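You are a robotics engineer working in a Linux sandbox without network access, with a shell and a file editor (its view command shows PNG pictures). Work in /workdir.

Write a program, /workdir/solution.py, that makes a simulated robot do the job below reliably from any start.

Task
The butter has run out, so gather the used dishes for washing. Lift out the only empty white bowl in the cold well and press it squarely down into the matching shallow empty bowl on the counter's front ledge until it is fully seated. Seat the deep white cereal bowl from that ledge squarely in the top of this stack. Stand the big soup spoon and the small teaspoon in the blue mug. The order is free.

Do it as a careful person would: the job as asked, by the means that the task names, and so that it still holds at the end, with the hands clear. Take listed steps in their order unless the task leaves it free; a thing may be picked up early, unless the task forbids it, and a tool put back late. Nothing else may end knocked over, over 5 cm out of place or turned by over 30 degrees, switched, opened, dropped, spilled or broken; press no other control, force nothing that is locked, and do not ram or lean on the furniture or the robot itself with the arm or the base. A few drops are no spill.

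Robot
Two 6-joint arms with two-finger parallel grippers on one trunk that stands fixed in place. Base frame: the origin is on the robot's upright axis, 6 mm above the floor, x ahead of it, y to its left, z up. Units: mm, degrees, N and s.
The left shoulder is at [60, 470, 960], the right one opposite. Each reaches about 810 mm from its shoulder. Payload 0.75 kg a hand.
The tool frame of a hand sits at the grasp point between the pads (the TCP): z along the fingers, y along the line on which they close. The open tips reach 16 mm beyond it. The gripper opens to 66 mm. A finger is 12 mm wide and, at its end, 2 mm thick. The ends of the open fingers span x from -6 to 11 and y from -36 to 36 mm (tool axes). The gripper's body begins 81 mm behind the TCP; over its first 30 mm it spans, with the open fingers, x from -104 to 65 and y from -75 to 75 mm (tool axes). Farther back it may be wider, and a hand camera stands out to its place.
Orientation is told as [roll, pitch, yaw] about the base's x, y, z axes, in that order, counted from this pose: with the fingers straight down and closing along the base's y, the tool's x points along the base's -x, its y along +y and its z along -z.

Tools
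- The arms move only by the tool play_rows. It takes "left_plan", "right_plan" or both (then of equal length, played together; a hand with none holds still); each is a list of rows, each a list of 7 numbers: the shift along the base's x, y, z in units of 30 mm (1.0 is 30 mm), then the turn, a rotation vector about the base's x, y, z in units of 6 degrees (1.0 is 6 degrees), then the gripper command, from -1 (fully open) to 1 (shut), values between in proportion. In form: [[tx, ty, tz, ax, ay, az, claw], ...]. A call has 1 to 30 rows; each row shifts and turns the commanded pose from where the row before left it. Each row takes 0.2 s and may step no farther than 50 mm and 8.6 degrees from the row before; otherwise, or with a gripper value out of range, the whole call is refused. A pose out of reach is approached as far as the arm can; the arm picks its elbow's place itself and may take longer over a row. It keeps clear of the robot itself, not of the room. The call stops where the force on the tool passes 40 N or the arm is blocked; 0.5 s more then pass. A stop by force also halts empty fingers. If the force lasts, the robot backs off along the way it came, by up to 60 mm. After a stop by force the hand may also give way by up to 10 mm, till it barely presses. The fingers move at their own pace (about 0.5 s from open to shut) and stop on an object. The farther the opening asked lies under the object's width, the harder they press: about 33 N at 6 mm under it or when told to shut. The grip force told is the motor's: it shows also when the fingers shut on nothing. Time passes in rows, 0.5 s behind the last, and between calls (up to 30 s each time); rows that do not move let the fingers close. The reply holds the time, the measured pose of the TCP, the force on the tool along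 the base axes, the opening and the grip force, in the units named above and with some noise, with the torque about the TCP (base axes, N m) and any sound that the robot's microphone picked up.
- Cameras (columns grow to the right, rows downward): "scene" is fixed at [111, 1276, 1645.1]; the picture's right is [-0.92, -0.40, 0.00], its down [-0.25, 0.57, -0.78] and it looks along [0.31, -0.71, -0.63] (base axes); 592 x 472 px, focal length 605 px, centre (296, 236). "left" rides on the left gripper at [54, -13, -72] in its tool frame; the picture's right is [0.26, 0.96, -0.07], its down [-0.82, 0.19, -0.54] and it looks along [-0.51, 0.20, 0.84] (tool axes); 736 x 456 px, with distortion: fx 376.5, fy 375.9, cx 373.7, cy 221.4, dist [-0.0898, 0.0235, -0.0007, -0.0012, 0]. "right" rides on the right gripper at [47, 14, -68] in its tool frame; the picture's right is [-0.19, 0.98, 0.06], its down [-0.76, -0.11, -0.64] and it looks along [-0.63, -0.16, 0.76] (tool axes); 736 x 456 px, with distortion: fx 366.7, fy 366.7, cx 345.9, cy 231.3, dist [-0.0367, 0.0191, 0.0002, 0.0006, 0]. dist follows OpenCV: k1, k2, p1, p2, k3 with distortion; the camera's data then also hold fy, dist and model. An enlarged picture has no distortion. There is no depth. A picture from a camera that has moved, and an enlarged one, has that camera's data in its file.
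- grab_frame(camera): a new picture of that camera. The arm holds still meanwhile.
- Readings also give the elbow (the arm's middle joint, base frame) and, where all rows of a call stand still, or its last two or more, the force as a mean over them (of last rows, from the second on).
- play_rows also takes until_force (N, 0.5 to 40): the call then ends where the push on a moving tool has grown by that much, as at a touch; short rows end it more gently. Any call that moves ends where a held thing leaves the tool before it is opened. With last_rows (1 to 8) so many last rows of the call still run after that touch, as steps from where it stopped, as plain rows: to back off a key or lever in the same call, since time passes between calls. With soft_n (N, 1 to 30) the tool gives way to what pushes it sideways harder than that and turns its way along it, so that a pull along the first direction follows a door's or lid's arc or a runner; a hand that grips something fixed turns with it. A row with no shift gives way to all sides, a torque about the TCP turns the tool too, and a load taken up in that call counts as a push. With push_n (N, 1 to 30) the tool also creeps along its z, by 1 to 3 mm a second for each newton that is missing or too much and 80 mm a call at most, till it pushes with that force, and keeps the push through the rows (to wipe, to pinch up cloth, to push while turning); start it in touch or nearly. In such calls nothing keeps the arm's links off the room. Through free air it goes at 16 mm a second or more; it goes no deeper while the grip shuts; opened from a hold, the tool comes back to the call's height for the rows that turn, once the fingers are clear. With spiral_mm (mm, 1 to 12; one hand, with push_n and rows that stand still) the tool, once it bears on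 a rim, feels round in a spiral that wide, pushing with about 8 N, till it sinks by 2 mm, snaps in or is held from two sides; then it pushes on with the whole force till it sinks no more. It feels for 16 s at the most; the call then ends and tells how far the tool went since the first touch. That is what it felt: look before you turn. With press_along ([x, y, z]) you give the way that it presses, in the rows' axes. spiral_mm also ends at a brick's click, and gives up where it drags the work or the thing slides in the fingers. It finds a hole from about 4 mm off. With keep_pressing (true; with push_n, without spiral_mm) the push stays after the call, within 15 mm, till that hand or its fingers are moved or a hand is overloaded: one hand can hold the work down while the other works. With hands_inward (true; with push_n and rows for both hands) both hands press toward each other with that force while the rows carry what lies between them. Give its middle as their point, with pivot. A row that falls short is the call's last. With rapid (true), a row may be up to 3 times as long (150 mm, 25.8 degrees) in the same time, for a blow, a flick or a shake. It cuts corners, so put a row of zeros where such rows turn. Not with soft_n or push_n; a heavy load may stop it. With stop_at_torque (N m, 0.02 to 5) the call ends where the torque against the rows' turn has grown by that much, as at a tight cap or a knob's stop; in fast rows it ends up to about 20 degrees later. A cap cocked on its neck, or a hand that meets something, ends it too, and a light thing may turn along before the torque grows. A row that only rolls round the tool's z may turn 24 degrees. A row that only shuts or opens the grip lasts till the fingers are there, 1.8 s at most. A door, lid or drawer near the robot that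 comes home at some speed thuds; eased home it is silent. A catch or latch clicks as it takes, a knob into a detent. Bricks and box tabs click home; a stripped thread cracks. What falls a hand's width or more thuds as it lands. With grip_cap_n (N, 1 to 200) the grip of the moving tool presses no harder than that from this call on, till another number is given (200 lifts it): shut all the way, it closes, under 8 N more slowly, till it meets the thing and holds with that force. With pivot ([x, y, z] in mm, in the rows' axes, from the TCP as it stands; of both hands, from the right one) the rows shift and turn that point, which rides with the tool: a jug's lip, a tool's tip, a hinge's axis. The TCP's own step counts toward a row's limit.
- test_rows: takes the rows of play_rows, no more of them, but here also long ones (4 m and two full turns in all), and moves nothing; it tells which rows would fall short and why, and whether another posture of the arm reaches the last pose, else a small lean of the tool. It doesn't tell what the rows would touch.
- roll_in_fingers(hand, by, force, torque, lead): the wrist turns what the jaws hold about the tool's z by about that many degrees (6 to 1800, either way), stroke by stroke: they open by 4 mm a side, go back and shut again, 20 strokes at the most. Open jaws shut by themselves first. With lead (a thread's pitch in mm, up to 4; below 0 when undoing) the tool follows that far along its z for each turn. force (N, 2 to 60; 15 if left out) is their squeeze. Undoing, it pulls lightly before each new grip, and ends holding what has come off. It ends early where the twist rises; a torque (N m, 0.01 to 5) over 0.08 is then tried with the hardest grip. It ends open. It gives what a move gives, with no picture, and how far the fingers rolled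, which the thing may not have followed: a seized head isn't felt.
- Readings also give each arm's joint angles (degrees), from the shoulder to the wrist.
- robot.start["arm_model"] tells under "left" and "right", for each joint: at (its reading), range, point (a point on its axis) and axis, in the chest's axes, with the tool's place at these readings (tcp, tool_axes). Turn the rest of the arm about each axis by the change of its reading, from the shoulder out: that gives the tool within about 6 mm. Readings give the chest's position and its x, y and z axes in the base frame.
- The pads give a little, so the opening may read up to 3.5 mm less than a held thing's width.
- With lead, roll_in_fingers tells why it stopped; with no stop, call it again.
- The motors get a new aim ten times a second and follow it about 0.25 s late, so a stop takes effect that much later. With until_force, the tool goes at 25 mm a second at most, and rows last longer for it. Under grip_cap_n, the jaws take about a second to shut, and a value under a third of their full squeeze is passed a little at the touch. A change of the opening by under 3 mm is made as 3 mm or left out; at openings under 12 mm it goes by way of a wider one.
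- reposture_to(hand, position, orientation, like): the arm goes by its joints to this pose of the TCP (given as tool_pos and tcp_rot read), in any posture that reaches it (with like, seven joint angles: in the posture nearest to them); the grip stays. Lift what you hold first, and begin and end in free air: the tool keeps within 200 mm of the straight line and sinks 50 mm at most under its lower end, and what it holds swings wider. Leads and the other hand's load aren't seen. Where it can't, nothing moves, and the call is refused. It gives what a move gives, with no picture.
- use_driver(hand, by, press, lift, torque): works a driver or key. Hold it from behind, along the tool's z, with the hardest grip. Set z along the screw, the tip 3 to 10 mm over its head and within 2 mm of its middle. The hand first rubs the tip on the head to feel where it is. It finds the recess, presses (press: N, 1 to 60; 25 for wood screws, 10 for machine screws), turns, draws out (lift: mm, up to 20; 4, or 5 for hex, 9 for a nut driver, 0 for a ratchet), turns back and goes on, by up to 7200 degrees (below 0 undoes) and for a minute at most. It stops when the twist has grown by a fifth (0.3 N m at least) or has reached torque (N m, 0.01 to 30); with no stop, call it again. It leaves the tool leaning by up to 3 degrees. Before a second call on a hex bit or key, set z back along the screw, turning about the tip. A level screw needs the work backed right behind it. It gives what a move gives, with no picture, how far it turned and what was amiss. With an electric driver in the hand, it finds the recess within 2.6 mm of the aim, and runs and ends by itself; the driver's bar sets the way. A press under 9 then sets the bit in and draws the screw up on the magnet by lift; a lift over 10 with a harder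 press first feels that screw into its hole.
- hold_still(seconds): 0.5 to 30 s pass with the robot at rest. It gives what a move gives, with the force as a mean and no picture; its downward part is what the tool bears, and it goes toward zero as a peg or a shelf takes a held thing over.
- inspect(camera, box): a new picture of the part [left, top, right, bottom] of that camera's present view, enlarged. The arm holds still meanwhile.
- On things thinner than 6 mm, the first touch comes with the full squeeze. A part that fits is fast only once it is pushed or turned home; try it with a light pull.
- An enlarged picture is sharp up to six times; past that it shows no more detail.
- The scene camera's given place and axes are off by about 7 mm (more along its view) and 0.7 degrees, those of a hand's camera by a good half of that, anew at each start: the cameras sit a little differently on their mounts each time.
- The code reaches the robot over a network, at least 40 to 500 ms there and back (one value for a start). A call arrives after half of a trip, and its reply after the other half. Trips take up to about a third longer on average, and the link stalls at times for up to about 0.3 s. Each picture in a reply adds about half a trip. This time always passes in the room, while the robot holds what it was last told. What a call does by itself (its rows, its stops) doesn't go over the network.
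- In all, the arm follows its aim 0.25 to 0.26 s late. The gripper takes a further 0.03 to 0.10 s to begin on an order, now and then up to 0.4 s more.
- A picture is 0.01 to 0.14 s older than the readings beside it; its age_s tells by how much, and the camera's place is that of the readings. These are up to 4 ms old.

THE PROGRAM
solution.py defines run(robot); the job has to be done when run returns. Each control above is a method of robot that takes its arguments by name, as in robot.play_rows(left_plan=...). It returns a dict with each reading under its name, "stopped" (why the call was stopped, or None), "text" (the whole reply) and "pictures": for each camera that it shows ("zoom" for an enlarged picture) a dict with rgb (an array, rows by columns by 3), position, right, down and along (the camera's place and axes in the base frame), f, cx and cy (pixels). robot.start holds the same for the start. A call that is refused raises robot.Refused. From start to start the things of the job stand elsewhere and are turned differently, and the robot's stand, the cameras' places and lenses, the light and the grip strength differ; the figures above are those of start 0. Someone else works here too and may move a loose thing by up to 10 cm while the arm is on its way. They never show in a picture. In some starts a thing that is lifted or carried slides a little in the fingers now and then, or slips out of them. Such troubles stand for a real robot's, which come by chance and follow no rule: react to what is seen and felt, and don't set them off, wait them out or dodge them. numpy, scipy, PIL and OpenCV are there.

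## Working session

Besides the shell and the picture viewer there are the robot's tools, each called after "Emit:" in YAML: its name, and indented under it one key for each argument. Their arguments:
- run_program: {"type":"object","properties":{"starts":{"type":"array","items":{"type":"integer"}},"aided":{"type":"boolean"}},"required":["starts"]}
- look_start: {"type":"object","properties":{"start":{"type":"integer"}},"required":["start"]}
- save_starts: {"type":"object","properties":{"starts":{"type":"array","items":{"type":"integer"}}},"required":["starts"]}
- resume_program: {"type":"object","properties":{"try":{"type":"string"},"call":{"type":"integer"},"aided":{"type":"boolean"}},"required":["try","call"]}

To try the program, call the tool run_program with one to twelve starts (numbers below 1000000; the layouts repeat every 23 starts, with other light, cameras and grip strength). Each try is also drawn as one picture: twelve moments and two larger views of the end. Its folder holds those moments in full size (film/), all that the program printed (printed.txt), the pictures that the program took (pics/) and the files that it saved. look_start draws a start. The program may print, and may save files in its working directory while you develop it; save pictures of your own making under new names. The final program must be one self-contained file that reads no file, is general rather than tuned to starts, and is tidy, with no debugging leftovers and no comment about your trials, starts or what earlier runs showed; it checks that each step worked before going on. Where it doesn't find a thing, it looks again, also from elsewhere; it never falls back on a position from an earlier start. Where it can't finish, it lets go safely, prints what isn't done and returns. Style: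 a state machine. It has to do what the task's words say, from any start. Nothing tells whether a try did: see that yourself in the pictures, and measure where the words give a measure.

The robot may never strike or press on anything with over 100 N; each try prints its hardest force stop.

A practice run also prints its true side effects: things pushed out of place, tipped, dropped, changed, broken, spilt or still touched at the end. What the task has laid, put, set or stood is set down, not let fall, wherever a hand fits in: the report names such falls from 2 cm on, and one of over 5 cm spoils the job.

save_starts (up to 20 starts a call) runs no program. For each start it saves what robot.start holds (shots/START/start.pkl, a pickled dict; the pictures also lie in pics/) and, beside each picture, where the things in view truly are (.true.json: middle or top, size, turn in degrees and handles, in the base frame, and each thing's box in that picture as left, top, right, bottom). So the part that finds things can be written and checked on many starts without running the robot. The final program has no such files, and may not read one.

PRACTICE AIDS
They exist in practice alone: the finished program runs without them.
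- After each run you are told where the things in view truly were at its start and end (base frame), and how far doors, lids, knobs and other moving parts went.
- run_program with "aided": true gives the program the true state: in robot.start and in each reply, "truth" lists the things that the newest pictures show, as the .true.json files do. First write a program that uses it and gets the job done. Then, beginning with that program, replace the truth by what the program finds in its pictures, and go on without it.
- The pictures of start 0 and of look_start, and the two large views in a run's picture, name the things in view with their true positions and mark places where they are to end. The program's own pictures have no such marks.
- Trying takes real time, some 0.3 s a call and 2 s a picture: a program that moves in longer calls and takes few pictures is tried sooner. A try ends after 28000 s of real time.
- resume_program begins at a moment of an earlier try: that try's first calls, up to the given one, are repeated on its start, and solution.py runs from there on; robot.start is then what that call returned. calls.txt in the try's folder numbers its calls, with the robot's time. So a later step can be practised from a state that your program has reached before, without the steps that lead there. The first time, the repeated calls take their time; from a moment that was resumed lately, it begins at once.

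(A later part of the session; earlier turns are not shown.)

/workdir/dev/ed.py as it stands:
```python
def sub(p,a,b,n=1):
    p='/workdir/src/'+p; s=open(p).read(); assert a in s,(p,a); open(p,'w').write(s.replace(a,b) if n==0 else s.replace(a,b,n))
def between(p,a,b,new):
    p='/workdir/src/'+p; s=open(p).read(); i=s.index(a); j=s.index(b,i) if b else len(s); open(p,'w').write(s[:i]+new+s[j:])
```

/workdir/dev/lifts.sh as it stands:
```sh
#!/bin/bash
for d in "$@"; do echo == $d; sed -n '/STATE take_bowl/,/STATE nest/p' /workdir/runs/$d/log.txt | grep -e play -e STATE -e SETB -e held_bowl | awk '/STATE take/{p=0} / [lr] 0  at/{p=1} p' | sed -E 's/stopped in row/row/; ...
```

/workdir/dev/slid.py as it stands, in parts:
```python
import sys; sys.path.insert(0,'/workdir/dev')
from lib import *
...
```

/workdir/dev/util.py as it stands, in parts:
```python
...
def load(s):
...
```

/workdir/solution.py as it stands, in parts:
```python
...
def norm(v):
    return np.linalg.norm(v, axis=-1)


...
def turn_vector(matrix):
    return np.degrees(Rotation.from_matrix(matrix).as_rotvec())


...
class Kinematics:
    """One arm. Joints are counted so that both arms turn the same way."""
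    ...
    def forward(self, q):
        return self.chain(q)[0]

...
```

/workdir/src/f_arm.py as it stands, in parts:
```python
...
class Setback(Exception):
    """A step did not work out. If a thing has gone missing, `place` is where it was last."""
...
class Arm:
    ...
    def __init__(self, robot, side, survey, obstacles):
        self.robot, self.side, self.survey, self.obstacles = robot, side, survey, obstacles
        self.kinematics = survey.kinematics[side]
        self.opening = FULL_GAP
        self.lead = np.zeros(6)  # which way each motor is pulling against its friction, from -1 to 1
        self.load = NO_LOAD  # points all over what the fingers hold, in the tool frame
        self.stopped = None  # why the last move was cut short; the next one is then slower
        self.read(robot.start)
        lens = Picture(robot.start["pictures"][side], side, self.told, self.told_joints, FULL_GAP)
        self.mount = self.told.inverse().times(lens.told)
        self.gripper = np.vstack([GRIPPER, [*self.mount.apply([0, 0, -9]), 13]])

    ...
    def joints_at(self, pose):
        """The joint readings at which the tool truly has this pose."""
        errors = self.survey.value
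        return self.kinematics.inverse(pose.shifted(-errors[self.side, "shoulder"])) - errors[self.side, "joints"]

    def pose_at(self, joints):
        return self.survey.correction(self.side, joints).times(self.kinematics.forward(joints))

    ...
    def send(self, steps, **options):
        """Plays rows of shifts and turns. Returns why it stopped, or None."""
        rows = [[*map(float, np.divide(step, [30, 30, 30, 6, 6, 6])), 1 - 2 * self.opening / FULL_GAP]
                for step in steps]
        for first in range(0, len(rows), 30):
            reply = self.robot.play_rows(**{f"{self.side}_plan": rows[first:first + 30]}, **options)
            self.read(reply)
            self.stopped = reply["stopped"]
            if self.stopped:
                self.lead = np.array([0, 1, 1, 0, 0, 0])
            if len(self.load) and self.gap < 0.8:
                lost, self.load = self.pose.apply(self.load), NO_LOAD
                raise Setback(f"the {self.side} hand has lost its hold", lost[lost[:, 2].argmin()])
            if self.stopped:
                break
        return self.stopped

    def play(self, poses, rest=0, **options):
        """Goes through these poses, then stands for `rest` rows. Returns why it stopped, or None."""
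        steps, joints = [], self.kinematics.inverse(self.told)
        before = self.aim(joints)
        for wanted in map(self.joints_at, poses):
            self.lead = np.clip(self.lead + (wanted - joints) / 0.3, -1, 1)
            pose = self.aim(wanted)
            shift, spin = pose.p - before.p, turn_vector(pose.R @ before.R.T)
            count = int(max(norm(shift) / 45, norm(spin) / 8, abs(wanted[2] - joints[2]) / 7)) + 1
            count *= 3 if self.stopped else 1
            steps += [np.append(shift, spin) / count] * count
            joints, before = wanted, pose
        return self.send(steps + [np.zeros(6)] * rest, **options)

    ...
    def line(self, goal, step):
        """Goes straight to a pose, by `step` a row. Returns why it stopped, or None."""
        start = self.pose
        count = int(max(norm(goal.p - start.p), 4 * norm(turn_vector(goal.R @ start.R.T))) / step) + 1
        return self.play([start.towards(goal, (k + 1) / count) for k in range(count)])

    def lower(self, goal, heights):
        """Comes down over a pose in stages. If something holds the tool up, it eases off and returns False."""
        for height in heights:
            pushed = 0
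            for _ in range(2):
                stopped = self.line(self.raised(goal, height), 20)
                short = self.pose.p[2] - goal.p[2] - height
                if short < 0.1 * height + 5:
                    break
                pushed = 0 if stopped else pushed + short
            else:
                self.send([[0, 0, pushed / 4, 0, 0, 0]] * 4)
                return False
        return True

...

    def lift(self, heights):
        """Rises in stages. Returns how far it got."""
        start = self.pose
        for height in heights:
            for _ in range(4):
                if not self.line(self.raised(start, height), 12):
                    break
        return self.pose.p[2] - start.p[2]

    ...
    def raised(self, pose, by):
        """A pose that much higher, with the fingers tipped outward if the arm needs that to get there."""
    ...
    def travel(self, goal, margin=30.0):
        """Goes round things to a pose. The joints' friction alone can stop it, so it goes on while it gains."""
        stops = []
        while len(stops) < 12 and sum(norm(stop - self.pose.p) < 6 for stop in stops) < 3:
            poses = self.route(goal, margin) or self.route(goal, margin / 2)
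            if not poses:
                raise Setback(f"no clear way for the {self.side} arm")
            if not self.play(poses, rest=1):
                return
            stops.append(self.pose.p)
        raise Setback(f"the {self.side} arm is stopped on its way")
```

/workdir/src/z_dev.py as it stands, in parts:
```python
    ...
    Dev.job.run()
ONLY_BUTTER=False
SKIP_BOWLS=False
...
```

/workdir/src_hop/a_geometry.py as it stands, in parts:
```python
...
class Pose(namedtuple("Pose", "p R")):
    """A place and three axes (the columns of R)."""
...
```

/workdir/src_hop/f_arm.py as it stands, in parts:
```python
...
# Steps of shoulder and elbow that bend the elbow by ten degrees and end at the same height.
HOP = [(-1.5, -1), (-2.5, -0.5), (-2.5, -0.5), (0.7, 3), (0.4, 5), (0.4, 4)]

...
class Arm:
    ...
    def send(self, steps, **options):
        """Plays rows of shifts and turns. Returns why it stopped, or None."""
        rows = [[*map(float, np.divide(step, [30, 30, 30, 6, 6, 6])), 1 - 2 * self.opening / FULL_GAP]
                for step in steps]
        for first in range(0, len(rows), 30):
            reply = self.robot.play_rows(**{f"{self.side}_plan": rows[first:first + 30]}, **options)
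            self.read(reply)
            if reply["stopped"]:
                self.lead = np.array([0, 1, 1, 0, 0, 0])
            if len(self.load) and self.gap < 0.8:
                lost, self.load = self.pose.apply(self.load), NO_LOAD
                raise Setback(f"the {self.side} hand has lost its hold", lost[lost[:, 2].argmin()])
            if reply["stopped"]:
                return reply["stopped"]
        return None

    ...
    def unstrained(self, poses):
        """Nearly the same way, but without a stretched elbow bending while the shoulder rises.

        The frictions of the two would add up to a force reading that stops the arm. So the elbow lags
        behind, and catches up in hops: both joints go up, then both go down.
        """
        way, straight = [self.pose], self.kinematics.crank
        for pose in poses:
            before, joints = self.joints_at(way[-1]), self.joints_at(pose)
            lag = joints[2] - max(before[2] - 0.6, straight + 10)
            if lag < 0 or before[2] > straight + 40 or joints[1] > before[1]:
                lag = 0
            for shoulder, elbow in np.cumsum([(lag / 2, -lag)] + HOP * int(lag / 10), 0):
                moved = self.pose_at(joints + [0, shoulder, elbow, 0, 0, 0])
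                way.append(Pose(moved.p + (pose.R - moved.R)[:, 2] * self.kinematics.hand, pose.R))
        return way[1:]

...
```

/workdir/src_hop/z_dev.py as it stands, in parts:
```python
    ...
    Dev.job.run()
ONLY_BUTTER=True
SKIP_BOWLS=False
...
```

View /workdir/view/goal_b.png

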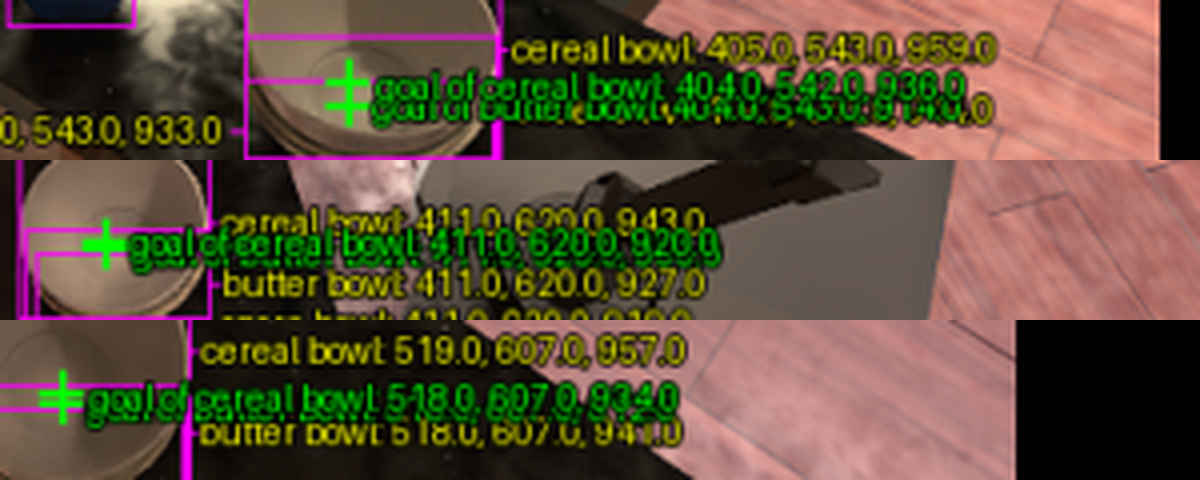

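```bash
cd /workdir && dev/lifts.sh 032_start96 032_start88 032_start77 | cut -c1-90
```

```text
== 032_start96
 31 l 0 at [711 383 824] err F [ 4 -0 8] bend 27 gap 7 
 32 l 3 at [708 380 839] err [-2 -2 -9] F [-5 -0 -8] bend 25 gap 4 
 33 l 4 at [712 387 883] err [ 1 4 -0] F [-13 0 -9] bend 17 gap 4 
 34 l 6 at [710 387 887] err [ -1 4 -56] F [-35 3 -6] bend 18 gap 4 row 4 40 N 
 35 l 5 at [712 386 910] err [ 1 3 -34] F [-14 0 -1] bend 18 gap 0 SLIP
SETBACK Setback('the left hand has lost its hold')
STATE recover butter bowl call 35 t 53 cpu 5
 36 l 5 at [713 385 964] err [ 0 -0 3] F [ 7 -0 -3] bend 16 gap 0 
 37 l 5 at [713 385 983] err [ 0 0 -31] F [-22 2 -3] bend 18 gap 0 row 3 40 N 
 38 l 3 at [ 715 383 1000] err [ 1 -1 -14] F [-26 2 -8] bend 19 gap 0 row 8 40 N 
 39 l 2 at [ 715 384 1006] err [ 1 -1 -7] F [ 3 -0 1] bend 20 gap 0 row 4 40 N 
 40 l 1 at [ 713 385 1014] err [-0 0 -0] F [ 3 -0 -7] bend 19 gap 0 
 41 l 5 at [ 715 384 1067] err [ 2 -0 3] F [ -4 0 -10] bend 17 gap 0 
STATE find_bowl butter bowl call 41 t 65 cpu 5
 42 l 20 at [ 298 471 1169] err [-1 1 8] F [13 -1 9] bend 78 gap 0 
 45 l 18 at [ 628 362 1028] err [-1 -0 -1] F [-33 5 -11] bend 26 gap 65 
 55 l 0 at [713 399 827] err F [ 0 -2 7] bend 26 gap 7 
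 56 l 3 at [710 401 841] err [ -2 2 -10] F [14 -2 -6] bend 23 gap 4 
 57 l 4 at [715 403 891] err [1 4 4] F [-18 1 -8] bend 14 gap 4 
 58 l 5 at [712 403 887] err [ -0 4 -59] F [-34 3 -4] bend 16 gap 4 row 3 40 N 
 59 l 6 at [713 402 918] err [ 0 3 -29] F [-37 2 -7] bend 15 gap 4 row 13 40 N 
 60 l 3 at [715 400 929] err [ 2 1 -17] F [15 -1 3] bend 14 gap 4 row 8 40 N 
 61 l 2 at [713 400 927] err [ -0 1 -20] F [-23 1 -5] bend 16 gap 4 row 4 40 N 
 62 l 8 at [713 400 929] err [ 0 1 -87] F [-25 1 -4] bend 17 gap 4 row 5 40 N 
 63 l 8 at [713 400 936] err [ 0 1 -80] F [-14 1 -3] bend 17 gap 4 row 6 40 N 
 64 l 7 at [713 400 952] err [ 0 0 -64] F [-27 2 -7] bend 19 gap 4 row 8 40 N 
 65 l 6 at [714 401 963] err [ 1 2 -53] F [-9 0 -3] bend 19 gap 4 row 6 40 N 
STATE carry_bowl butter bowl call 65 t 104 cpu 7
 66 l 14 at [707 396 953] err [ 268 65 -125] F [-38 4 -9] bend 23 gap 4 row 3 40 N 
 67 l 14 at [702 390 948] err [ 262 59 -130] F [-38 4 -9] bend 25 gap 4 row 4 40 N 
 68 l 14 at [695 385 943] err [ 255 54 -134] F [-36 5 -10] bend 27 gap 4 row 4 40 N 
 69 l 14 at [687 381 937] err [ 248 50 -141] F [-36 4 -9] bend 30 gap 4 row 4 40 N 
 70 l 14 at [680 376 932] err [ 240 45 -146] F [-31 5 -7] bend 32 gap 4 row 4 40 N 
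 71 l 15 at [673 373 947] err [ 234 42 -130] F [-34 5 -9] bend 31 gap 4 row 7 40 N 
 72 l 15 at [668 369 960] err [ 229 38 -117] F [-36 7 -11] bend 28 gap 4 row 7 40 N 
 73 l 12 at [661 365 959] err [ 222 34 -118] F [-11 3 -0] bend 30 gap 4 row 4 40 N 
 74 l 12 at [653 362 953] err [ 214 31 -125] F [-31 6 -9] bend 34 gap 4 row 4 40 N 
 75 l 14 at [648 357 972] err [ 208 26 -106] F [-33 7 -12] bend 32 gap 4 row 7 40 N 
 77 l 11 at [ 444 330 1080] err [ 4 -0 1] F [15 -8 4] bend 90 gap 4 
 78 l 2 at [ 438 332 1048] err [-0 1 -0] F [14 -9 1] bend 97 gap 4 
 79 l 1 at [ 437 332 1033] err [-1 1 2] F [ 3 -0 5] bend 100 gap 4 
 held_bowl (array([-4.6, -2.4, -0]), np.float64(1.5)) stack seen True
STATE nest_bowl butter bowl call 80 t 129 cpu 8
 151 l 0 at [518 540 968] err F [9 2 5] bend 63 gap 10 
 152 l 3 at [516 540 987] err [-1 0 -6] F [ -3 -0 -12] bend 59 gap 10 
 153 l 3 at [ 518 541 1017] err [ 0 0 -1] F [ -1 -1 -13] bend 55 gap 10 
STATE carry_bowl cereal bowl call 153 t 225 cpu 12
 154 l 12 at [ 516 359 1097] err [5 0 0] F [31 -3 10] bend 39 gap 10 
 155 l 2 at [ 509 360 1068] err [-1 1 0] F [28 -2 7] bend 49 gap 10 
 156 l 1 at [ 510 357 1050] err [-0 -1 1] F [26 -2 5] bend 53 gap 10 
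 held_bowl (array([-0.8, -0.4, 3]), np.float64(3.9)) stack seen True
STATE nest_bowl cereal bowl call 157 t 230 cpu 13
== 032_start88
 29 l 0 at [742 595 819] err F [17 2 6] bend 11 gap 21 
 30 l 3 at [742 597 850] err [-0 2 5] F [34 5 2] bend 18 gap 11 
 31 l 3 at [741 595 873] err [-1 0 -6] F [-29 -3 0] bend 14 gap 5 
 32 l 6 at [742 590 922] err [ -0 -4 -17] F [ 2 1 -10] bend 12 gap 3 
 33 l 8 at [ 744 593 1015] err [ 1 -1 5] F [-3 -1 -8] bend 7 gap 3 
STATE carry_bowl butter bowl call 33 t 67 cpu 5
 34 l 34 at [ 745 594 1042] err [289 -52 -31] F [0 0 2] bend 16 gap 3 row 4 40 N 
 35 l 34 at [ 745 593 1067] err [289 -53 -6] F [-35 -5 -13] bend 17 gap 3 row 10 40 N 
 36 l 32 at [ 748 594 1086] err [292 -52 12] F [-30 -4 -14] bend 17 gap 3 row 7 40 N 
 37 l 32 at [ 751 594 1105] err [295 -52 31] F [-33 -5 -15] bend 15 gap 3 row 7 40 N 
 38 l 28 at [ 754 595 1110] err [298 -51 36] F [-0 0 0] bend 18 gap 3 row 4 40 N 
 39 l 27 at [ 747 598 1113] err [290 -48 38] F [14 2 5] bend 17 gap 3 row 8 40 N 
 40 l 26 at [ 750 597 1115] err [293 -48 41] F [7 1 4] bend 19 gap 3 row 4 40 N 
 41 l 24 at [ 741 599 1104] err [285 -47 30] F [-25 -3 -10] bend 21 gap 3 row 4 40 N 
 44 l 25 at [ 459 647 1079] err [3 0 5] F [20 14 6] bend 53 gap 3 
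 45 l 2 at [ 455 645 1044] err [-0 -0 -0] F [18 12 3] bend 64 gap 3 
 46 l 1 at [ 455 646 1030] err [-0 -0 3] F [5 3 4] bend 67 gap 3 
 held_bowl (array([ 7.9, 2.9, 11]), np.float64(2.4)) stack seen True
STATE nest_bowl butter bowl call 47 t 106 cpu 7
 77 l 0 at [455 853 969] err F [17 19 1] bend 28 gap 9 
 78 l 3 at [454 853 992] err [-1 -0 -2] F [-23 -27 -12] bend 21 gap 9 
 79 l 3 at [ 456 853 1020] err [ 1 -0 1] F [-19 -24 -12] bend 12 gap 9 
STATE carry_bowl cereal bowl call 79 t 166 cpu 9
 80 l 10 at [ 478 669 1093] err [ 0 3 -1] F [22 13 6] bend 45 gap 9 
 81 l 2 at [ 477 666 1063] err [-0 0 -1] F [21 13 5] bend 53 gap 9 
 82 l 1 at [ 477 665 1047] err [ 0 -0 0] F [20 14 4] bend 57 gap 9 
 held_bowl (array([ 8.4, -2.6, 0]), np.float64(1.5)) stack seen True
STATE nest_bowl cereal bowl call 83 t 172 cpu 10
== 032_start77
 32 l 0 at [708 406 809] err F [31 -2 1] bend 17 gap 6 
 33 l 3 at [704 407 825] err [-3 1 -8] F [-5 -0 -6] bend 14 gap 4 
 34 l 4 at [701 408 829] err [ -6 2 -39] F [-3 -0 0] bend 15 gap 4 row 4 40 N 
 35 l 4 at [708 406 856] err [ -0 -0 -13] F [12 -0 0] bend 14 gap 4 row 12 40 N 
 36 l 2 at [709 407 864] err [ 0 1 -4] F [38 -2 -4] bend 15 gap 4 
 37 l 6 at [709 407 864] err [ 0 1 -64] F [ 2 0 -0] bend 16 gap 4 row 1 40 N 
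 38 l 6 at [708 407 868] err [ -0 0 -60] F [-7 0 -2] bend 16 gap 4 row 5 40 N 
 39 l 6 at [708 408 887] err [ -0 1 -42] F [-4 -0 -1] bend 17 gap 4 row 10 40 N 
 40 l 4 at [707 408 893] err [ -1 1 -36] F [-21 0 -1] bend 17 gap 4 row 5 40 N 
 41 l 9 at [704 408 885] err [ -4 1 -113] F [-27 1 -4] bend 19 gap 4 row 5 40 N 
 42 l 10 at [705 407 909] err [ -3 1 -89] F [-34 1 -5] bend 19 gap 4 row 9 40 N 
 43 l 8 at [706 408 911] err [ -2 1 -87] F [-13 0 -2] bend 20 gap 4 row 5 40 N 
 44 l 8 at [710 406 991] err [ 1 -0 -7] F [ 8 0 -7] bend 15 gap 4 
STATE carry_bowl butter bowl call 44 t 64 cpu 6
 45 l 14 at [ 444 329 1063] err [0 0 9] F [15 -6 0] bend 92 gap 4 
 46 l 2 at [ 440 327 1027] err [-3 -0 3] F [ 1 -2 3] bend 99 gap 4 
 47 l 2 at [ 443 329 1007] err [0 0 0] F [-0 -1 4] bend 102 gap 4 
 held_bowl (array([-1 , 3.5, 2]), np.float64(4.1)) stack seen True
STATE nest_bowl butter bowl call 48 t 71 cpu 7
 94 l 0 at [551 546 951] err F [1 0 3] bend 47 gap 10 
 95 l 3 at [549 546 974] err [-1 0 -2] F [-16 -4 -9] bend 43 gap 10 
 96 l 3 at [ 552 546 1004] err [1 0 3] F [-24 -7 -10] bend 37 gap 10 
STATE carry_bowl cereal bowl call 96 t 137 cpu 10
 97 l 10 at [ 471 358 1069] err [ 2 1 -9] F [20 -2 2] bend 72 gap 10 
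 98 l 2 at [ 469 358 1048] err [-0 0 0] F [20 -1 1] bend 77 gap 10 
 99 l 1 at [ 467 357 1032] err [-2 -0 2] F [9 0 0] bend 80 gap 10 
 held_bowl (array([ 0.4, -5 , 0]), np.float64(0.1)) stack seen True
STATE nest_bowl cereal bowl call 100 t 141 cpu 11
```

```bash
cd /workdir && rm -rf src_032 && cp -r src src_032 && cp src_hop/f_arm.py src/f_arm.py && python - <<'E'
import sys; sys.path.insert(0,'/workdir/dev')
from ed import *
between('f_arm.py',"        way, straight = [self.pose], self.kinematics.crank","    def lower(",'''        way, ahead, before = [], 0, self.joints_at(self.pose)
        for pose in poses:
            joints, hops = self.joints_at(pose), 0
            step, bend = joints - before, before[2] + ahead - self.kinematics.crank
            if bend > 42:
                ahead = 0
            elif step[1] < 0:
                ahead -= max(0.75 * step[2] - 0.5 * step[1], 0)
                hops = max(int(-ahead / 10), int(bend < 17 and len(way) > 2))
            for shoulder, elbow in np.cumsum([(-ahead / 2, ahead)] + HOP * hops, 0):
                moved = self.pose_at(joints + [0, shoulder, elbow, 0, 0, 0])
                way.append(Pose(moved.p + (pose.R - moved.R)[:, 2] * self.kinematics.hand, pose.R))
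            ahead, before = ahead + 10 * hops, joints
        return way

''')
sub('f_arm.py',"HOP = [(-1.5, -1), (-2.5, -0.5), (-2.5, -0.5), (0.7, 3), (0.4, 5), (0.4, 4)]","HOP = [(-1.3, -0.6)] * 5 + [(0.7, 2), (0.3, 4), (0.3, 4), (0.2, 3)]")
sub('z_dev.py',"ONLY_BUTTER=False","ONLY_BUTTER=True")
E
./build.sh
```

```text
2215 solution.py
```

Emit:
run_program:
  starts: [96,89,77,88]
  aided: true

```text
start 96: the program ran to its end; ended at 118 s after 74 calls; force stops 2, the hardest at 40 N; side effects: none; picture: runs/033_start96/film.png
truly, at the start (base frame, mm): butter bowl middle [715.0, 315.0, 800.0], turned -91.0 degrees; spare bowl top [500.0, 294.0, 915.0], turned -97.0 degrees; cereal bowl middle [518.0, 474.0, 943.0], turned 100.0 degrees; butter bowl top [715.0, 315.0, 781.0], turned -91.0 degrees; soup spoon middle [368.0, 107.0, 919.0], turned 78.0 degrees; mug top [523.0, 62.0, 916.0], turned 82.0 degrees; teaspoon middle [543.0, -170.0, 917.0], turned 108.0 degrees; spare bowl middle [500.0, 294.0, 934.0], turned -97.0 degrees; mug middle [525.0, 80.0, 957.0], turned 82.0 degrees; fridge switch middle [318.0, 93.0, 802.0], turned to 10.0 degrees (shut -10.0, open 10.0); glass cupboard drawer middle [486.0, -531.0, 789.0], slid to 0.0 (shut 0.0, open 475.0); cold well thermostat middle [343.0, 527.0, 800.0], turned to -25.0 degrees (shut -75.0, open 75.0)
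truly, at the end (base frame, mm): butter bowl middle [501.0, 294.0, 945.0], turned -43.0 degrees; cereal bowl middle [518.0, 474.0, 943.0], turned 100.0 degrees; butter bowl top [501.0, 294.0, 926.0], turned -43.0 degrees; soup spoon middle [368.0, 107.0, 919.0], turned 78.0 degrees; mug top [523.0, 62.0, 916.0], turned 82.0 degrees; teaspoon middle [543.0, -170.0, 917.0], turned 108.0 degrees; spare bowl middle [500.0, 294.0, 934.0], turned -97.0 degrees; glass cupboard drawer middle [486.0, -531.0, 789.0], slid to 0.0 (shut 0.0, open 475.0)
truly, parts that move: fridge switch turns from -10 (shut) to 10 (open) degrees: 10 at the start, 10 to 10 on the way, 10 at the end; glass cupboard drawer slides from 0 (shut) to 475 (open) mm: 0 at the start, 0 to 0 on the way, 0 at the end; cold well thermostat turns from -75 (shut) to 75 (open) degrees: -25 at the start, -25 to -25 on the way, -25 at the end; cooling switch turns from -10 (shut) to 10 (open) degrees: 10 at the start, 10 to 10 on the way, 10 at the end
All done.

start 89: the program ran to its end; ended at 94 s after 60 calls; force stops 3, the hardest at 40 N; side effects: none; picture: runs/033_start89/film.png
truly, at the start (base frame, mm): butter bowl middle [608.0, 589.0, 799.0], turned -89.0 degrees; spare bowl top [404.0, 543.0, 914.0], turned -87.0 degrees; cereal bowl middle [410.0, 727.0, 942.0], turned 173.0 degrees; butter bowl top [608.0, 589.0, 780.0], turned -89.0 degrees; soup spoon middle [319.0, 357.0, 917.0], turned 73.0 degrees; teaspoon middle [339.0, 189.0, 915.0], turned -95.0 degrees; mug middle [436.0, 314.0, 955.0], turned -108.0 degrees; spare bowl middle [404.0, 543.0, 933.0], turned -87.0 degrees; tumbler middle [574.0, -659.0, 957.0], turned -85.0 degrees; mug middle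 [651.0, -492.0, 955.0], turned -105.0 degrees; foil lid middle [572.0, 394.0, 835.0], its own corners [[544.0, 387.0, 837.0], [584.0, 366.0, 844.0], [600.0, 400.0, 834.0], [561.0, 419.0, 827.0]], 100% lying open; foil lid middle [588.0, 437.0, 839.0], its own corners [[564.0, 434.0, 824.0], [581.0, 419.0, 864.0], [613.0, 441.0, 855.0], [595.0, 454.0, 817.0]], 64% lying open; cream cheese portion middle [592.0, 431.0, 835.0], turned -38.0 degrees; foil lid middle [601.0, 399.0, 836.0], its own corners [[592.0, 383.0, 858.0], [612.0, 423.0, 852.0], [611.0, 415.0, 814.0], [591.0, 377.0, 821.0]], 21% lying open; cream cheese portion middle [609.0, 395.0, 836.0], turned 62.0 degrees; foil lid middle [585.0, 467.0, 833.0], its own corners [[563.0, 485.0, 827.0], [572.0, 440.0, 824.0], [607.0, 450.0, 840.0], [596.0, 492.0, 842.0]], 100% lying open
truly, at the end (base frame, mm): butter bowl middle [405.0, 543.0, 943.0], turned -59.0 degrees; spare bowl top [404.0, 543.0, 914.0], turned -87.0 degrees; cereal bowl middle [410.0, 727.0, 942.0], turned 173.0 degrees; butter bowl top [405.0, 544.0, 925.0], turned -59.0 degrees; soup spoon middle [319.0, 357.0, 917.0], turned 73.0 degrees; teaspoon middle [339.0, 189.0, 915.0], turned -95.0 degrees; spare bowl middle [404.0, 543.0, 933.0], turned -87.0 degrees; mug middle [436.0, 314.0, 955.0], turned -108.0 degrees; tumbler middle [574.0, -659.0, 957.0], turned -85.0 degrees; mug middle [651.0, -492.0, 955.0], turned -105.0 degrees; foil lid middle [572.0, 394.0, 835.0], its own corners [[544.0, 387.0, 837.0], [584.0, 366.0, 844.0], [600.0, 400.0, 834.0], [561.0, 419.0, 827.0]], 100% lying open; foil lid middle [588.0, 437.0, 839.0], its own corners [[564.0, 434.0, 824.0], [581.0, 419.0, 863.0], [613.0, 441.0, 854.0], [595.0, 455.0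, 817.0]], 64% lying open; foil lid middle [585.0, 467.0, 833.0], its own corners [[563.0, 485.0, 827.0], [572.0, 440.0, 824.0], [607.0, 450.0, 840.0], [596.0, 492.0, 842.0]], 100% lying open; cream cheese portion middle [592.0, 431.0, 835.0], turned -39.0 degrees; cream cheese portion middle [588.0, 468.0, 826.0], turned -76.0 degrees; foil lid middle [601.0, 399.0, 836.0], its own corners [[592.0, 383.0, 858.0], [612.0, 423.0, 852.0], [611.0, 415.0, 814.0], [591.0, 377.0, 821.0]], 22% lying open
truly, parts that move: cold well thermostat turns from -75 (shut) to 75 (open) degrees: -25 at the start, -25 to -25 on the way, -25 at the end
All done.

start 77: the program ran to its end; ended at 101 s after 63 calls; force stops 4, the hardest at 40 N; side effects: none; picture: runs/033_start77/film.png
truly, at the start (base frame, mm): butter bowl middle [707.0, 335.0, 781.0], turned -89.0 degrees; spare bowl top [506.0, 290.0, 896.0], turned -90.0 degrees; cereal bowl middle [536.0, 475.0, 924.0], turned -101.0 degrees; butter bowl top [707.0, 335.0, 762.0], turned -89.0 degrees; soup spoon middle [517.0, -135.0, 899.0], turned 77.0 degrees; teaspoon middle [379.0, 11.0, 897.0], turned -81.0 degrees; spare bowl middle [506.0, 290.0, 915.0], turned -90.0 degrees; mug middle [539.0, 134.0, 937.0], turned -105.0 degrees; cold well thermostat middle [344.0, 539.0, 780.0], turned to -25.0 degrees (shut -75.0, open 75.0); kitchen scale tare button middle [640.0, -454.0, 909.0], slid to -0.0 (shut 0.0, open 2.0); foil lid middle [678.0, 213.0, 815.0], its own corners [[659.0, 234.0, 809.0], [662.0, 189.0, 806.0], [698.0, 193.0, 822.0], [693.0, 236.0, 824.0]], 100% lying open; foil lid middle [678.0, 183.0, 822.0], its own corners [[653.0, 184.0, 806.0], [668.0, 166.0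, 846.0], [702.0, 183.0, 837.0], [687.0, 199.0, 799.0]], 64% lying open; cream cheese portion middle [682.0, 214.0, 808.0], turned -84.0 degrees; glass cupboard drawer middle [498.0, -518.0, 770.0], slid to 0.0 (shut 0.0, open 475.0); foil lid middle [655.0, 142.0, 817.0], its own corners [[627.0, 140.0, 819.0], [663.0, 114.0, 827.0], [684.0, 145.0, 816.0], [648.0, 169.0, 809.0]], 100% lying open
truly, at the end (base frame, mm): butter bowl middle [506.0, 289.0, 926.0], turned -21.0 degrees; spare bowl top [506.0, 290.0, 896.0], turned -90.0 degrees; cereal bowl middle [536.0, 475.0, 924.0], turned -101.0 degrees; butter bowl top [506.0, 289.0, 907.0], turned -21.0 degrees; soup spoon middle [517.0, -135.0, 899.0], turned 77.0 degrees; teaspoon middle [379.0, 11.0, 897.0], turned -81.0 degrees; spare bowl middle [506.0, 290.0, 915.0], turned -90.0 degrees; kitchen scale tare button middle [640.0, -454.0, 909.0], slid to -0.0 (shut 0.0, open 2.0); glass cupboard drawer middle [498.0, -518.0, 770.0], slid to 0.0 (shut 0.0, open 475.0)
truly, parts that move: cold well thermostat turns from -75 (shut) to 75 (open) degrees: -25 at the start, -25 to -25 on the way, -25 at the end; kitchen scale tare button slides from 0 (shut) to 2 (open) mm: -0 at the start, -0 to -0 on the way, -0 at the end; glass cupboard drawer slides from 0 (shut) to 475 (open) mm: 0 at the start, 0 to 0 on the way, 0 at the end
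All done.

start 88: the program ran to its end; ended at 150 s after 74 calls; force stops 1, the hardest at 40 N; side effects: none; picture: runs/033_start88/film.png
truly, at the start (base frame, mm): butter bowl middle [690.0, 643.0, 797.0], turned -87.0 degrees; spare bowl top [518.0, 607.0, 912.0], turned -78.0 degrees; cereal bowl middle [508.0, 803.0, 940.0], turned -88.0 degrees; butter bowl top [690.0, 643.0, 778.0], turned -87.0 degrees; soup spoon middle [341.0, 442.0, 916.0], turned -92.0 degrees; teaspoon middle [452.0, 169.0, 913.0], turned -78.0 degrees; mug middle [503.0, 425.0, 954.0], turned 172.0 degrees; spare bowl middle [518.0, 607.0, 931.0], turned -78.0 degrees; tumbler middle [506.0, -586.0, 949.0], turned -93.0 degrees; fridge switch middle [311.0, 415.0, 799.0], turned to 10.0 degrees (shut -10.0, open 10.0); fridge thermostat middle [299.0, 330.0, 796.0], turned to -25.0 degrees (shut -75.0, open 75.0); tumbler middle [501.0, -696.0, 949.0], turned -93.0 degrees; mug middle [604.0, -431.0, 954.0], turned -113.0 degrees; foil lid middle [642.0, 458.0, 834.0], its own corners [[613.0, 455.0, 836.0], [650.0, 429.0, 843.0], [671.0, 460.0, 832.0], [635.0, 484.0, 826.0]], 100% lying open; foil lid middle [664.0, 499.0, 838.0], its own corners [[640.0, 499.0, 823.0], [654.0, 482.0, 862.0], [688.0, 499.0, 853.0], [673.0, 515.0, 816.0]], 64% lying open; orange juice paddle middle [693.0, -666.0, 1081.0], turned to -0.0 degrees (shut 0.0, open 22.0)
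truly, at the end (base frame, mm): butter bowl middle [518.0, 607.0, 940.0], turned 102.0 degrees; spare bowl top [518.0, 607.0, 912.0], turned -78.0 degrees; cereal bowl middle [508.0, 803.0, 940.0], turned -88.0 degrees; butter bowl top [518.0, 607.0, 921.0], turned 102.0 degrees; soup spoon middle [341.0, 442.0, 916.0], turned -92.0 degrees; teaspoon middle [452.0, 169.0, 913.0], turned -78.0 degrees; mug middle [503.0, 425.0, 954.0], turned 172.0 degrees; tumbler middle [506.0, -586.0, 949.0], turned -93.0 degrees; spare bowl middle [518.0, 607.0, 931.0], turned -78.0 degrees; tumbler middle [501.0, -696.0, 949.0], turned -93.0 degrees; mug middle [604.0, -431.0, 954.0], turned -113.0 degrees; orange juice paddle middle [693.0, -666.0, 1081.0], turned to -0.0 degrees (shut 0.0, open 22.0)
truly, parts that move: fridge switch turns from -10 (shut) to 10 (open) degrees: 10 at the start, 10 to 10 on the way, 10 at the end; fridge thermostat turns from -75 (shut) to 75 (open) degrees: -25 at the start, -25 to -25 on the way, -25 at the end; orange juice paddle turns from 0 (shut) to 22 (open) degrees: -0 at the start, -0 to -0 on the way, -0 at the end
All done.
```

```bash
cd /workdir && dev/lifts.sh 033_start96 033_start89 033_start88 033_start77 | cut -c1-90
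```

```text
== 033_start96
 30 l 0 at [713 382 824] err F [-15 2 4] bend 29 gap 8 
 31 l 3 at [710 380 841] err [-3 -1 -8] F [-5 -0 -7] bend 26 gap 5 
 32 l 4 at [712 387 871] err [ -1 5 -13] F [ -1 0 -12] bend 23 gap 4 
 33 l 7 at [715 381 971] err [ 2 -0 27] F [-17 2 -3] bend 5 gap 4 
 34 l 22 at [ 709 384 1003] err [ 0 1 -9] F [ 6 -0 6] bend 25 gap 4 
STATE carry_bowl butter bowl call 34 t 56 cpu 5
 35 l 31 at [ 702 381 1010] err [259 44 -68] F [-9 0 -2] bend 25 gap 4 row 3 40 N 
 37 l 31 at [ 445 336 1075] err [ 2 -0 -3] F [15 -7 1] bend 93 gap 4 
 38 l 2 at [ 442 336 1050] err [-0 -0 1] F [14 -9 2] bend 98 gap 4 
 39 l 1 at [ 441 337 1035] err [-1 1 4] F [ 1 -1 5] bend 101 gap 3 
 held_bowl (array([2.4, 1.8, 5]), np.float64(8.2)) stack seen True
STATE nest_bowl butter bowl call 40 t 67 cpu 6
== 033_start89
 29 l 0 at [602 656 822] err F [18 8 9] bend 31 gap 5 
 30 l 3 at [598 657 836] err [ -3 0 -11] F [ -7 -3 -10] bend 30 gap 4 
 31 l 4 at [601 656 877] err [-1 -0 -4] F [ -1 -1 -12] bend 26 gap 4 
 32 l 6 at [604 657 943] err [1 1 1] F [19 8 -4] bend 17 gap 4 
 33 l 15 at [599 656 979] err [ 0 1 -31] F [-9 -4 -2] bend 22 gap 4 row 15 40 N 
 34 l 3 at [599 657 979] err [ -3 0 -32] F [-20 -8 -6] bend 23 gap 4 row 3 40 N 
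 35 l 3 at [ 602 656 1003] err [-0 -0 -9] F [16 8 -4] bend 19 gap 4 
STATE carry_bowl butter bowl call 35 t 54 cpu 6
 36 l 40 at [ 586 657 1007] err [236 58 -67] F [-20 -9 -6] bend 28 gap 4 row 12 40 N 
 38 l 30 at [ 352 599 1075] err [ 2 -0 -0] F [13 9 2] bend 94 gap 3 
 39 l 2 at [ 350 598 1045] err [ 0 -0 0] F [10 7 2] bend 100 gap 3 
 40 l 1 at [ 349 599 1030] err [-0 -0 3] F [ 1 -0 5] bend 102 gap 3 
 held_bowl (array([5.4, 4.9, 4]), np.float64(2.2)) stack seen True
STATE nest_bowl butter bowl call 41 t 66 cpu 7
== 033_start88
 29 l 0 at [741 595 817] err F [-10 -1 2] bend 12 gap 25 
 30 l 3 at [748 596 853] err [ 1 0 10] F [29 4 1] bend 12 gap 10 
 31 l 3 at [742 596 873] err [-0 1 -3] F [18 3 -2] bend 12 gap 5 
 32 l 15 at [735 590 913] err [ -2 -3 -23] F [5 0 2] bend 20 gap 3 row 15 40 N 
 33 l 3 at [740 594 938] err [-0 -0 0] F [-18 -2 -2] bend 15 gap 3 
 34 l 15 at [737 594 996] err [ 2 0 -9] F [ -3 0 -11] bend 21 gap 3 
STATE carry_bowl butter bowl call 34 t 72 cpu 5
 38 l 101 at [ 663 615 1149] err [203 -31 82] F [13 2 3] bend 6 gap 3 
 39 l 29 at [ 462 648 1030] err [ 1 1 -6] F [19 12 3] bend 64 gap 3 
 40 l 1 at [ 459 645 1018] err [-0 -0 0] F [18 12 1] bend 68 gap 3 
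 held_bowl (array([-1.4, 1.1, 14]), np.float64(10.3)) stack seen True
STATE nest_bowl butter bowl call 41 t 90 cpu 6
== 033_start77
 31 l 0 at [708 404 802] err F [10 -1 8] bend 22 gap 8 
 32 l 3 at [705 403 820] err [-3 -1 -7] F [ 7 -1 -6] bend 21 gap 4 
 33 l 4 at [707 408 864] err [-0 3 1] F [-16 -1 -7] bend 14 gap 4 
 34 l 14 at [703 406 892] err [ -0 1 -30] F [16 -0 -0] bend 11 gap 4 row 8 40 N 
 35 l 3 at [715 404 931] err [2 0 8] F [ 2 0 -8] bend 0 gap 4 
 36 l 24 at [706 404 937] err [ -0 -0 -54] F [-29 0 -8] bend 19 gap 3 row 23 40 N 
 37 l 5 at [712 405 996] err [3 0 3] F [30 -0 0] bend 11 gap 3 
STATE carry_bowl butter bowl call 37 t 52 cpu 6
 38 l 50 at [697 399 986] err [254 69 -70] F [-30 1 -9] bend 22 gap 3 row 12 40 N 
 39 l 40 at [678 392 986] err [236 63 -69] F [-10 0 -1] bend 31 gap 3 row 13 40 N 
 41 l 30 at [ 444 329 1054] err [ 1 0 -1] F [14 -7 -1] bend 94 gap 3 
 42 l 2 at [ 442 327 1029] err [-0 -1 2] F [ 6 -4 2] bend 99 gap 3 
 43 l 2 at [ 442 330 1011] err [-0 1 2] F [-0 -1 3] bend 101 gap 3 
 held_bowl (array([-4 , 0.7, 10]), np.float64(2.0)) stack seen True
STATE nest_bowl butter bowl call 44 t 68 cpu 7
```

```bash
cd /workdir && cp src_032/f_arm.py src/f_arm.py && python - <<'E'
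import sys; sys.path.insert(0,'/workdir/dev')
from ed import *
sub('f_arm.py',"        self.stopped = None  # why the last move was cut short; the next one is then slower\n","")
sub('f_arm.py','''            self.stopped = reply["stopped"]
            if self.stopped:
''','''            if reply["stopped"]:
''')
sub('f_arm.py','''            if self.stopped:
                break
        return self.stopped
''','''            if reply["stopped"]:
                return reply["stopped"]
        return None
''')
sub('f_arm.py',"            count *= 3 if self.stopped else 1\n","")
sub('f_arm.py','''    def lift(self, heights):''','''    def hop(self):
        """Bends a stretched elbow by an upward and a downward stroke, which leave the tool a little higher.

        If it bends while the shoulder rises, their frictions add up to a force reading that stops the arm.
        """
        joints = self.told_joints
        if joints[2] < self.kinematics.crank + 45:
            strokes = np.cumsum([(-0.6, -1)] + [(-1.9, -0.4)] * 5 + [(0.7, 1)] + [(0.3, 3.5)] * 4, 0)
            self.play([self.pose_at(joints + [0, shoulder, elbow, 0, -1.3 * elbow, 0]) for shoulder, elbow in strokes])

    def lift(self, heights):''')
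sub('f_arm.py','''                if not self.line(self.raised(start, height), 12):
                    break
''','''                if self.pose.p[2] > start.p[2] + height - 8 or not self.line(self.raised(start, height), 12):
                    break
                self.hop()
''')
between('f_arm.py',"            if not self.play(poses, rest=1):","        raise Setback(f\"the {self.side} arm is stopped",'''            if not self.play(poses, rest=1) and norm(self.pose.p - goal.p) < 35:
                return
            stops.append(self.pose.p)
            self.hop()
''')
E
./build.sh && cat > dev/hop_geo.py <<'E'
import sys,pickle,glob; sys.path.insert(0,'/workdir')
from solution import *
s=pickle.load(open(sorted(glob.glob('/workdir/shots/*/start.pkl'))[0],'rb'))
k=Kinematics(s,'left')
strokes = np.cumsum([(-0.6, -1)] + [(-1.9, -0.4)] * 5 + [(0.7, 1)] + [(0.3, 3.5)] * 4, 0)
for q in ([0,64.4,29.8,3.7,68,30],[0,62,30,-30,76,37],[0,56,29,0,68,0],[0,48,35,0,66,0],[0,45,46,0,60,0],[0,38,28,0,62,0],[0,45,35,0,100,0],[0,45,35,50,70,0]):
    q=np.array(q,float); p0=k.forward(q)
    P=[k.forward(q+[0,a,e,0,-1.3*e,0]) for a,e in strokes]
    print(p0.p.round(),[tuple((P[i].p-p0.p).round().astype(int).tolist()) for i in (2,5,8,10)],turn_vector(P[-1].R@p0.R.T).round())
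E
python dev/hop_geo.py
```

```text
2204 solution.py
[717. 482. 824.] [(7, 0, 59), (9, 0, 131), (19, -1, 78), (22, -2, 38)] [ -0. -12.  -1.]
[695. 373. 868.] [(2, -1, 58), (-1, -1, 127), (16, 3, 73), (24, 10, 31)] [  1. -10.   8.]
[732. 470. 927.] [(-3, 0, 60), (-12, 0, 131), (7, 0, 81), (16, 0, 41)] [  0. -12.   0.]
[723. 470. 982.] [(-7, 0, 59), (-22, 0, 129), (-1, 0, 79), (10, 0, 41)] [  0. -12.   0.]
[711. 470. 950.] [(-3, 0, 58), (-14, 0, 128), (0, 0, 77), (6, 0, 38)] [  0. -12.   0.]
[ 723.  470. 1159.] [(-23, 0, 57), (-56, 0, 123), (-23, 0, 81), (-2, 0, 47)] [  0. -12.   0.]
[610. 470. 982.] [(-8, 0, 51), (-21, 0, 110), (3, 0, 60), (17, 0, 19)] [  0. -12.   0.]
[ 698.  614. 1075.] [(-17, 2, 57), (-42, 3, 123), (-7, -7, 73), (15, -19, 31)] [  2.  -6. -12.]
```

```bash
cd /workdir && python - <<'E'
import sys; sys.path.insert(0,'/workdir/dev')
from ed import *
sub('f_arm.py',"-1.3 * elbow","-elbow")
E
./build.sh
```

```text
2204 solution.py
```

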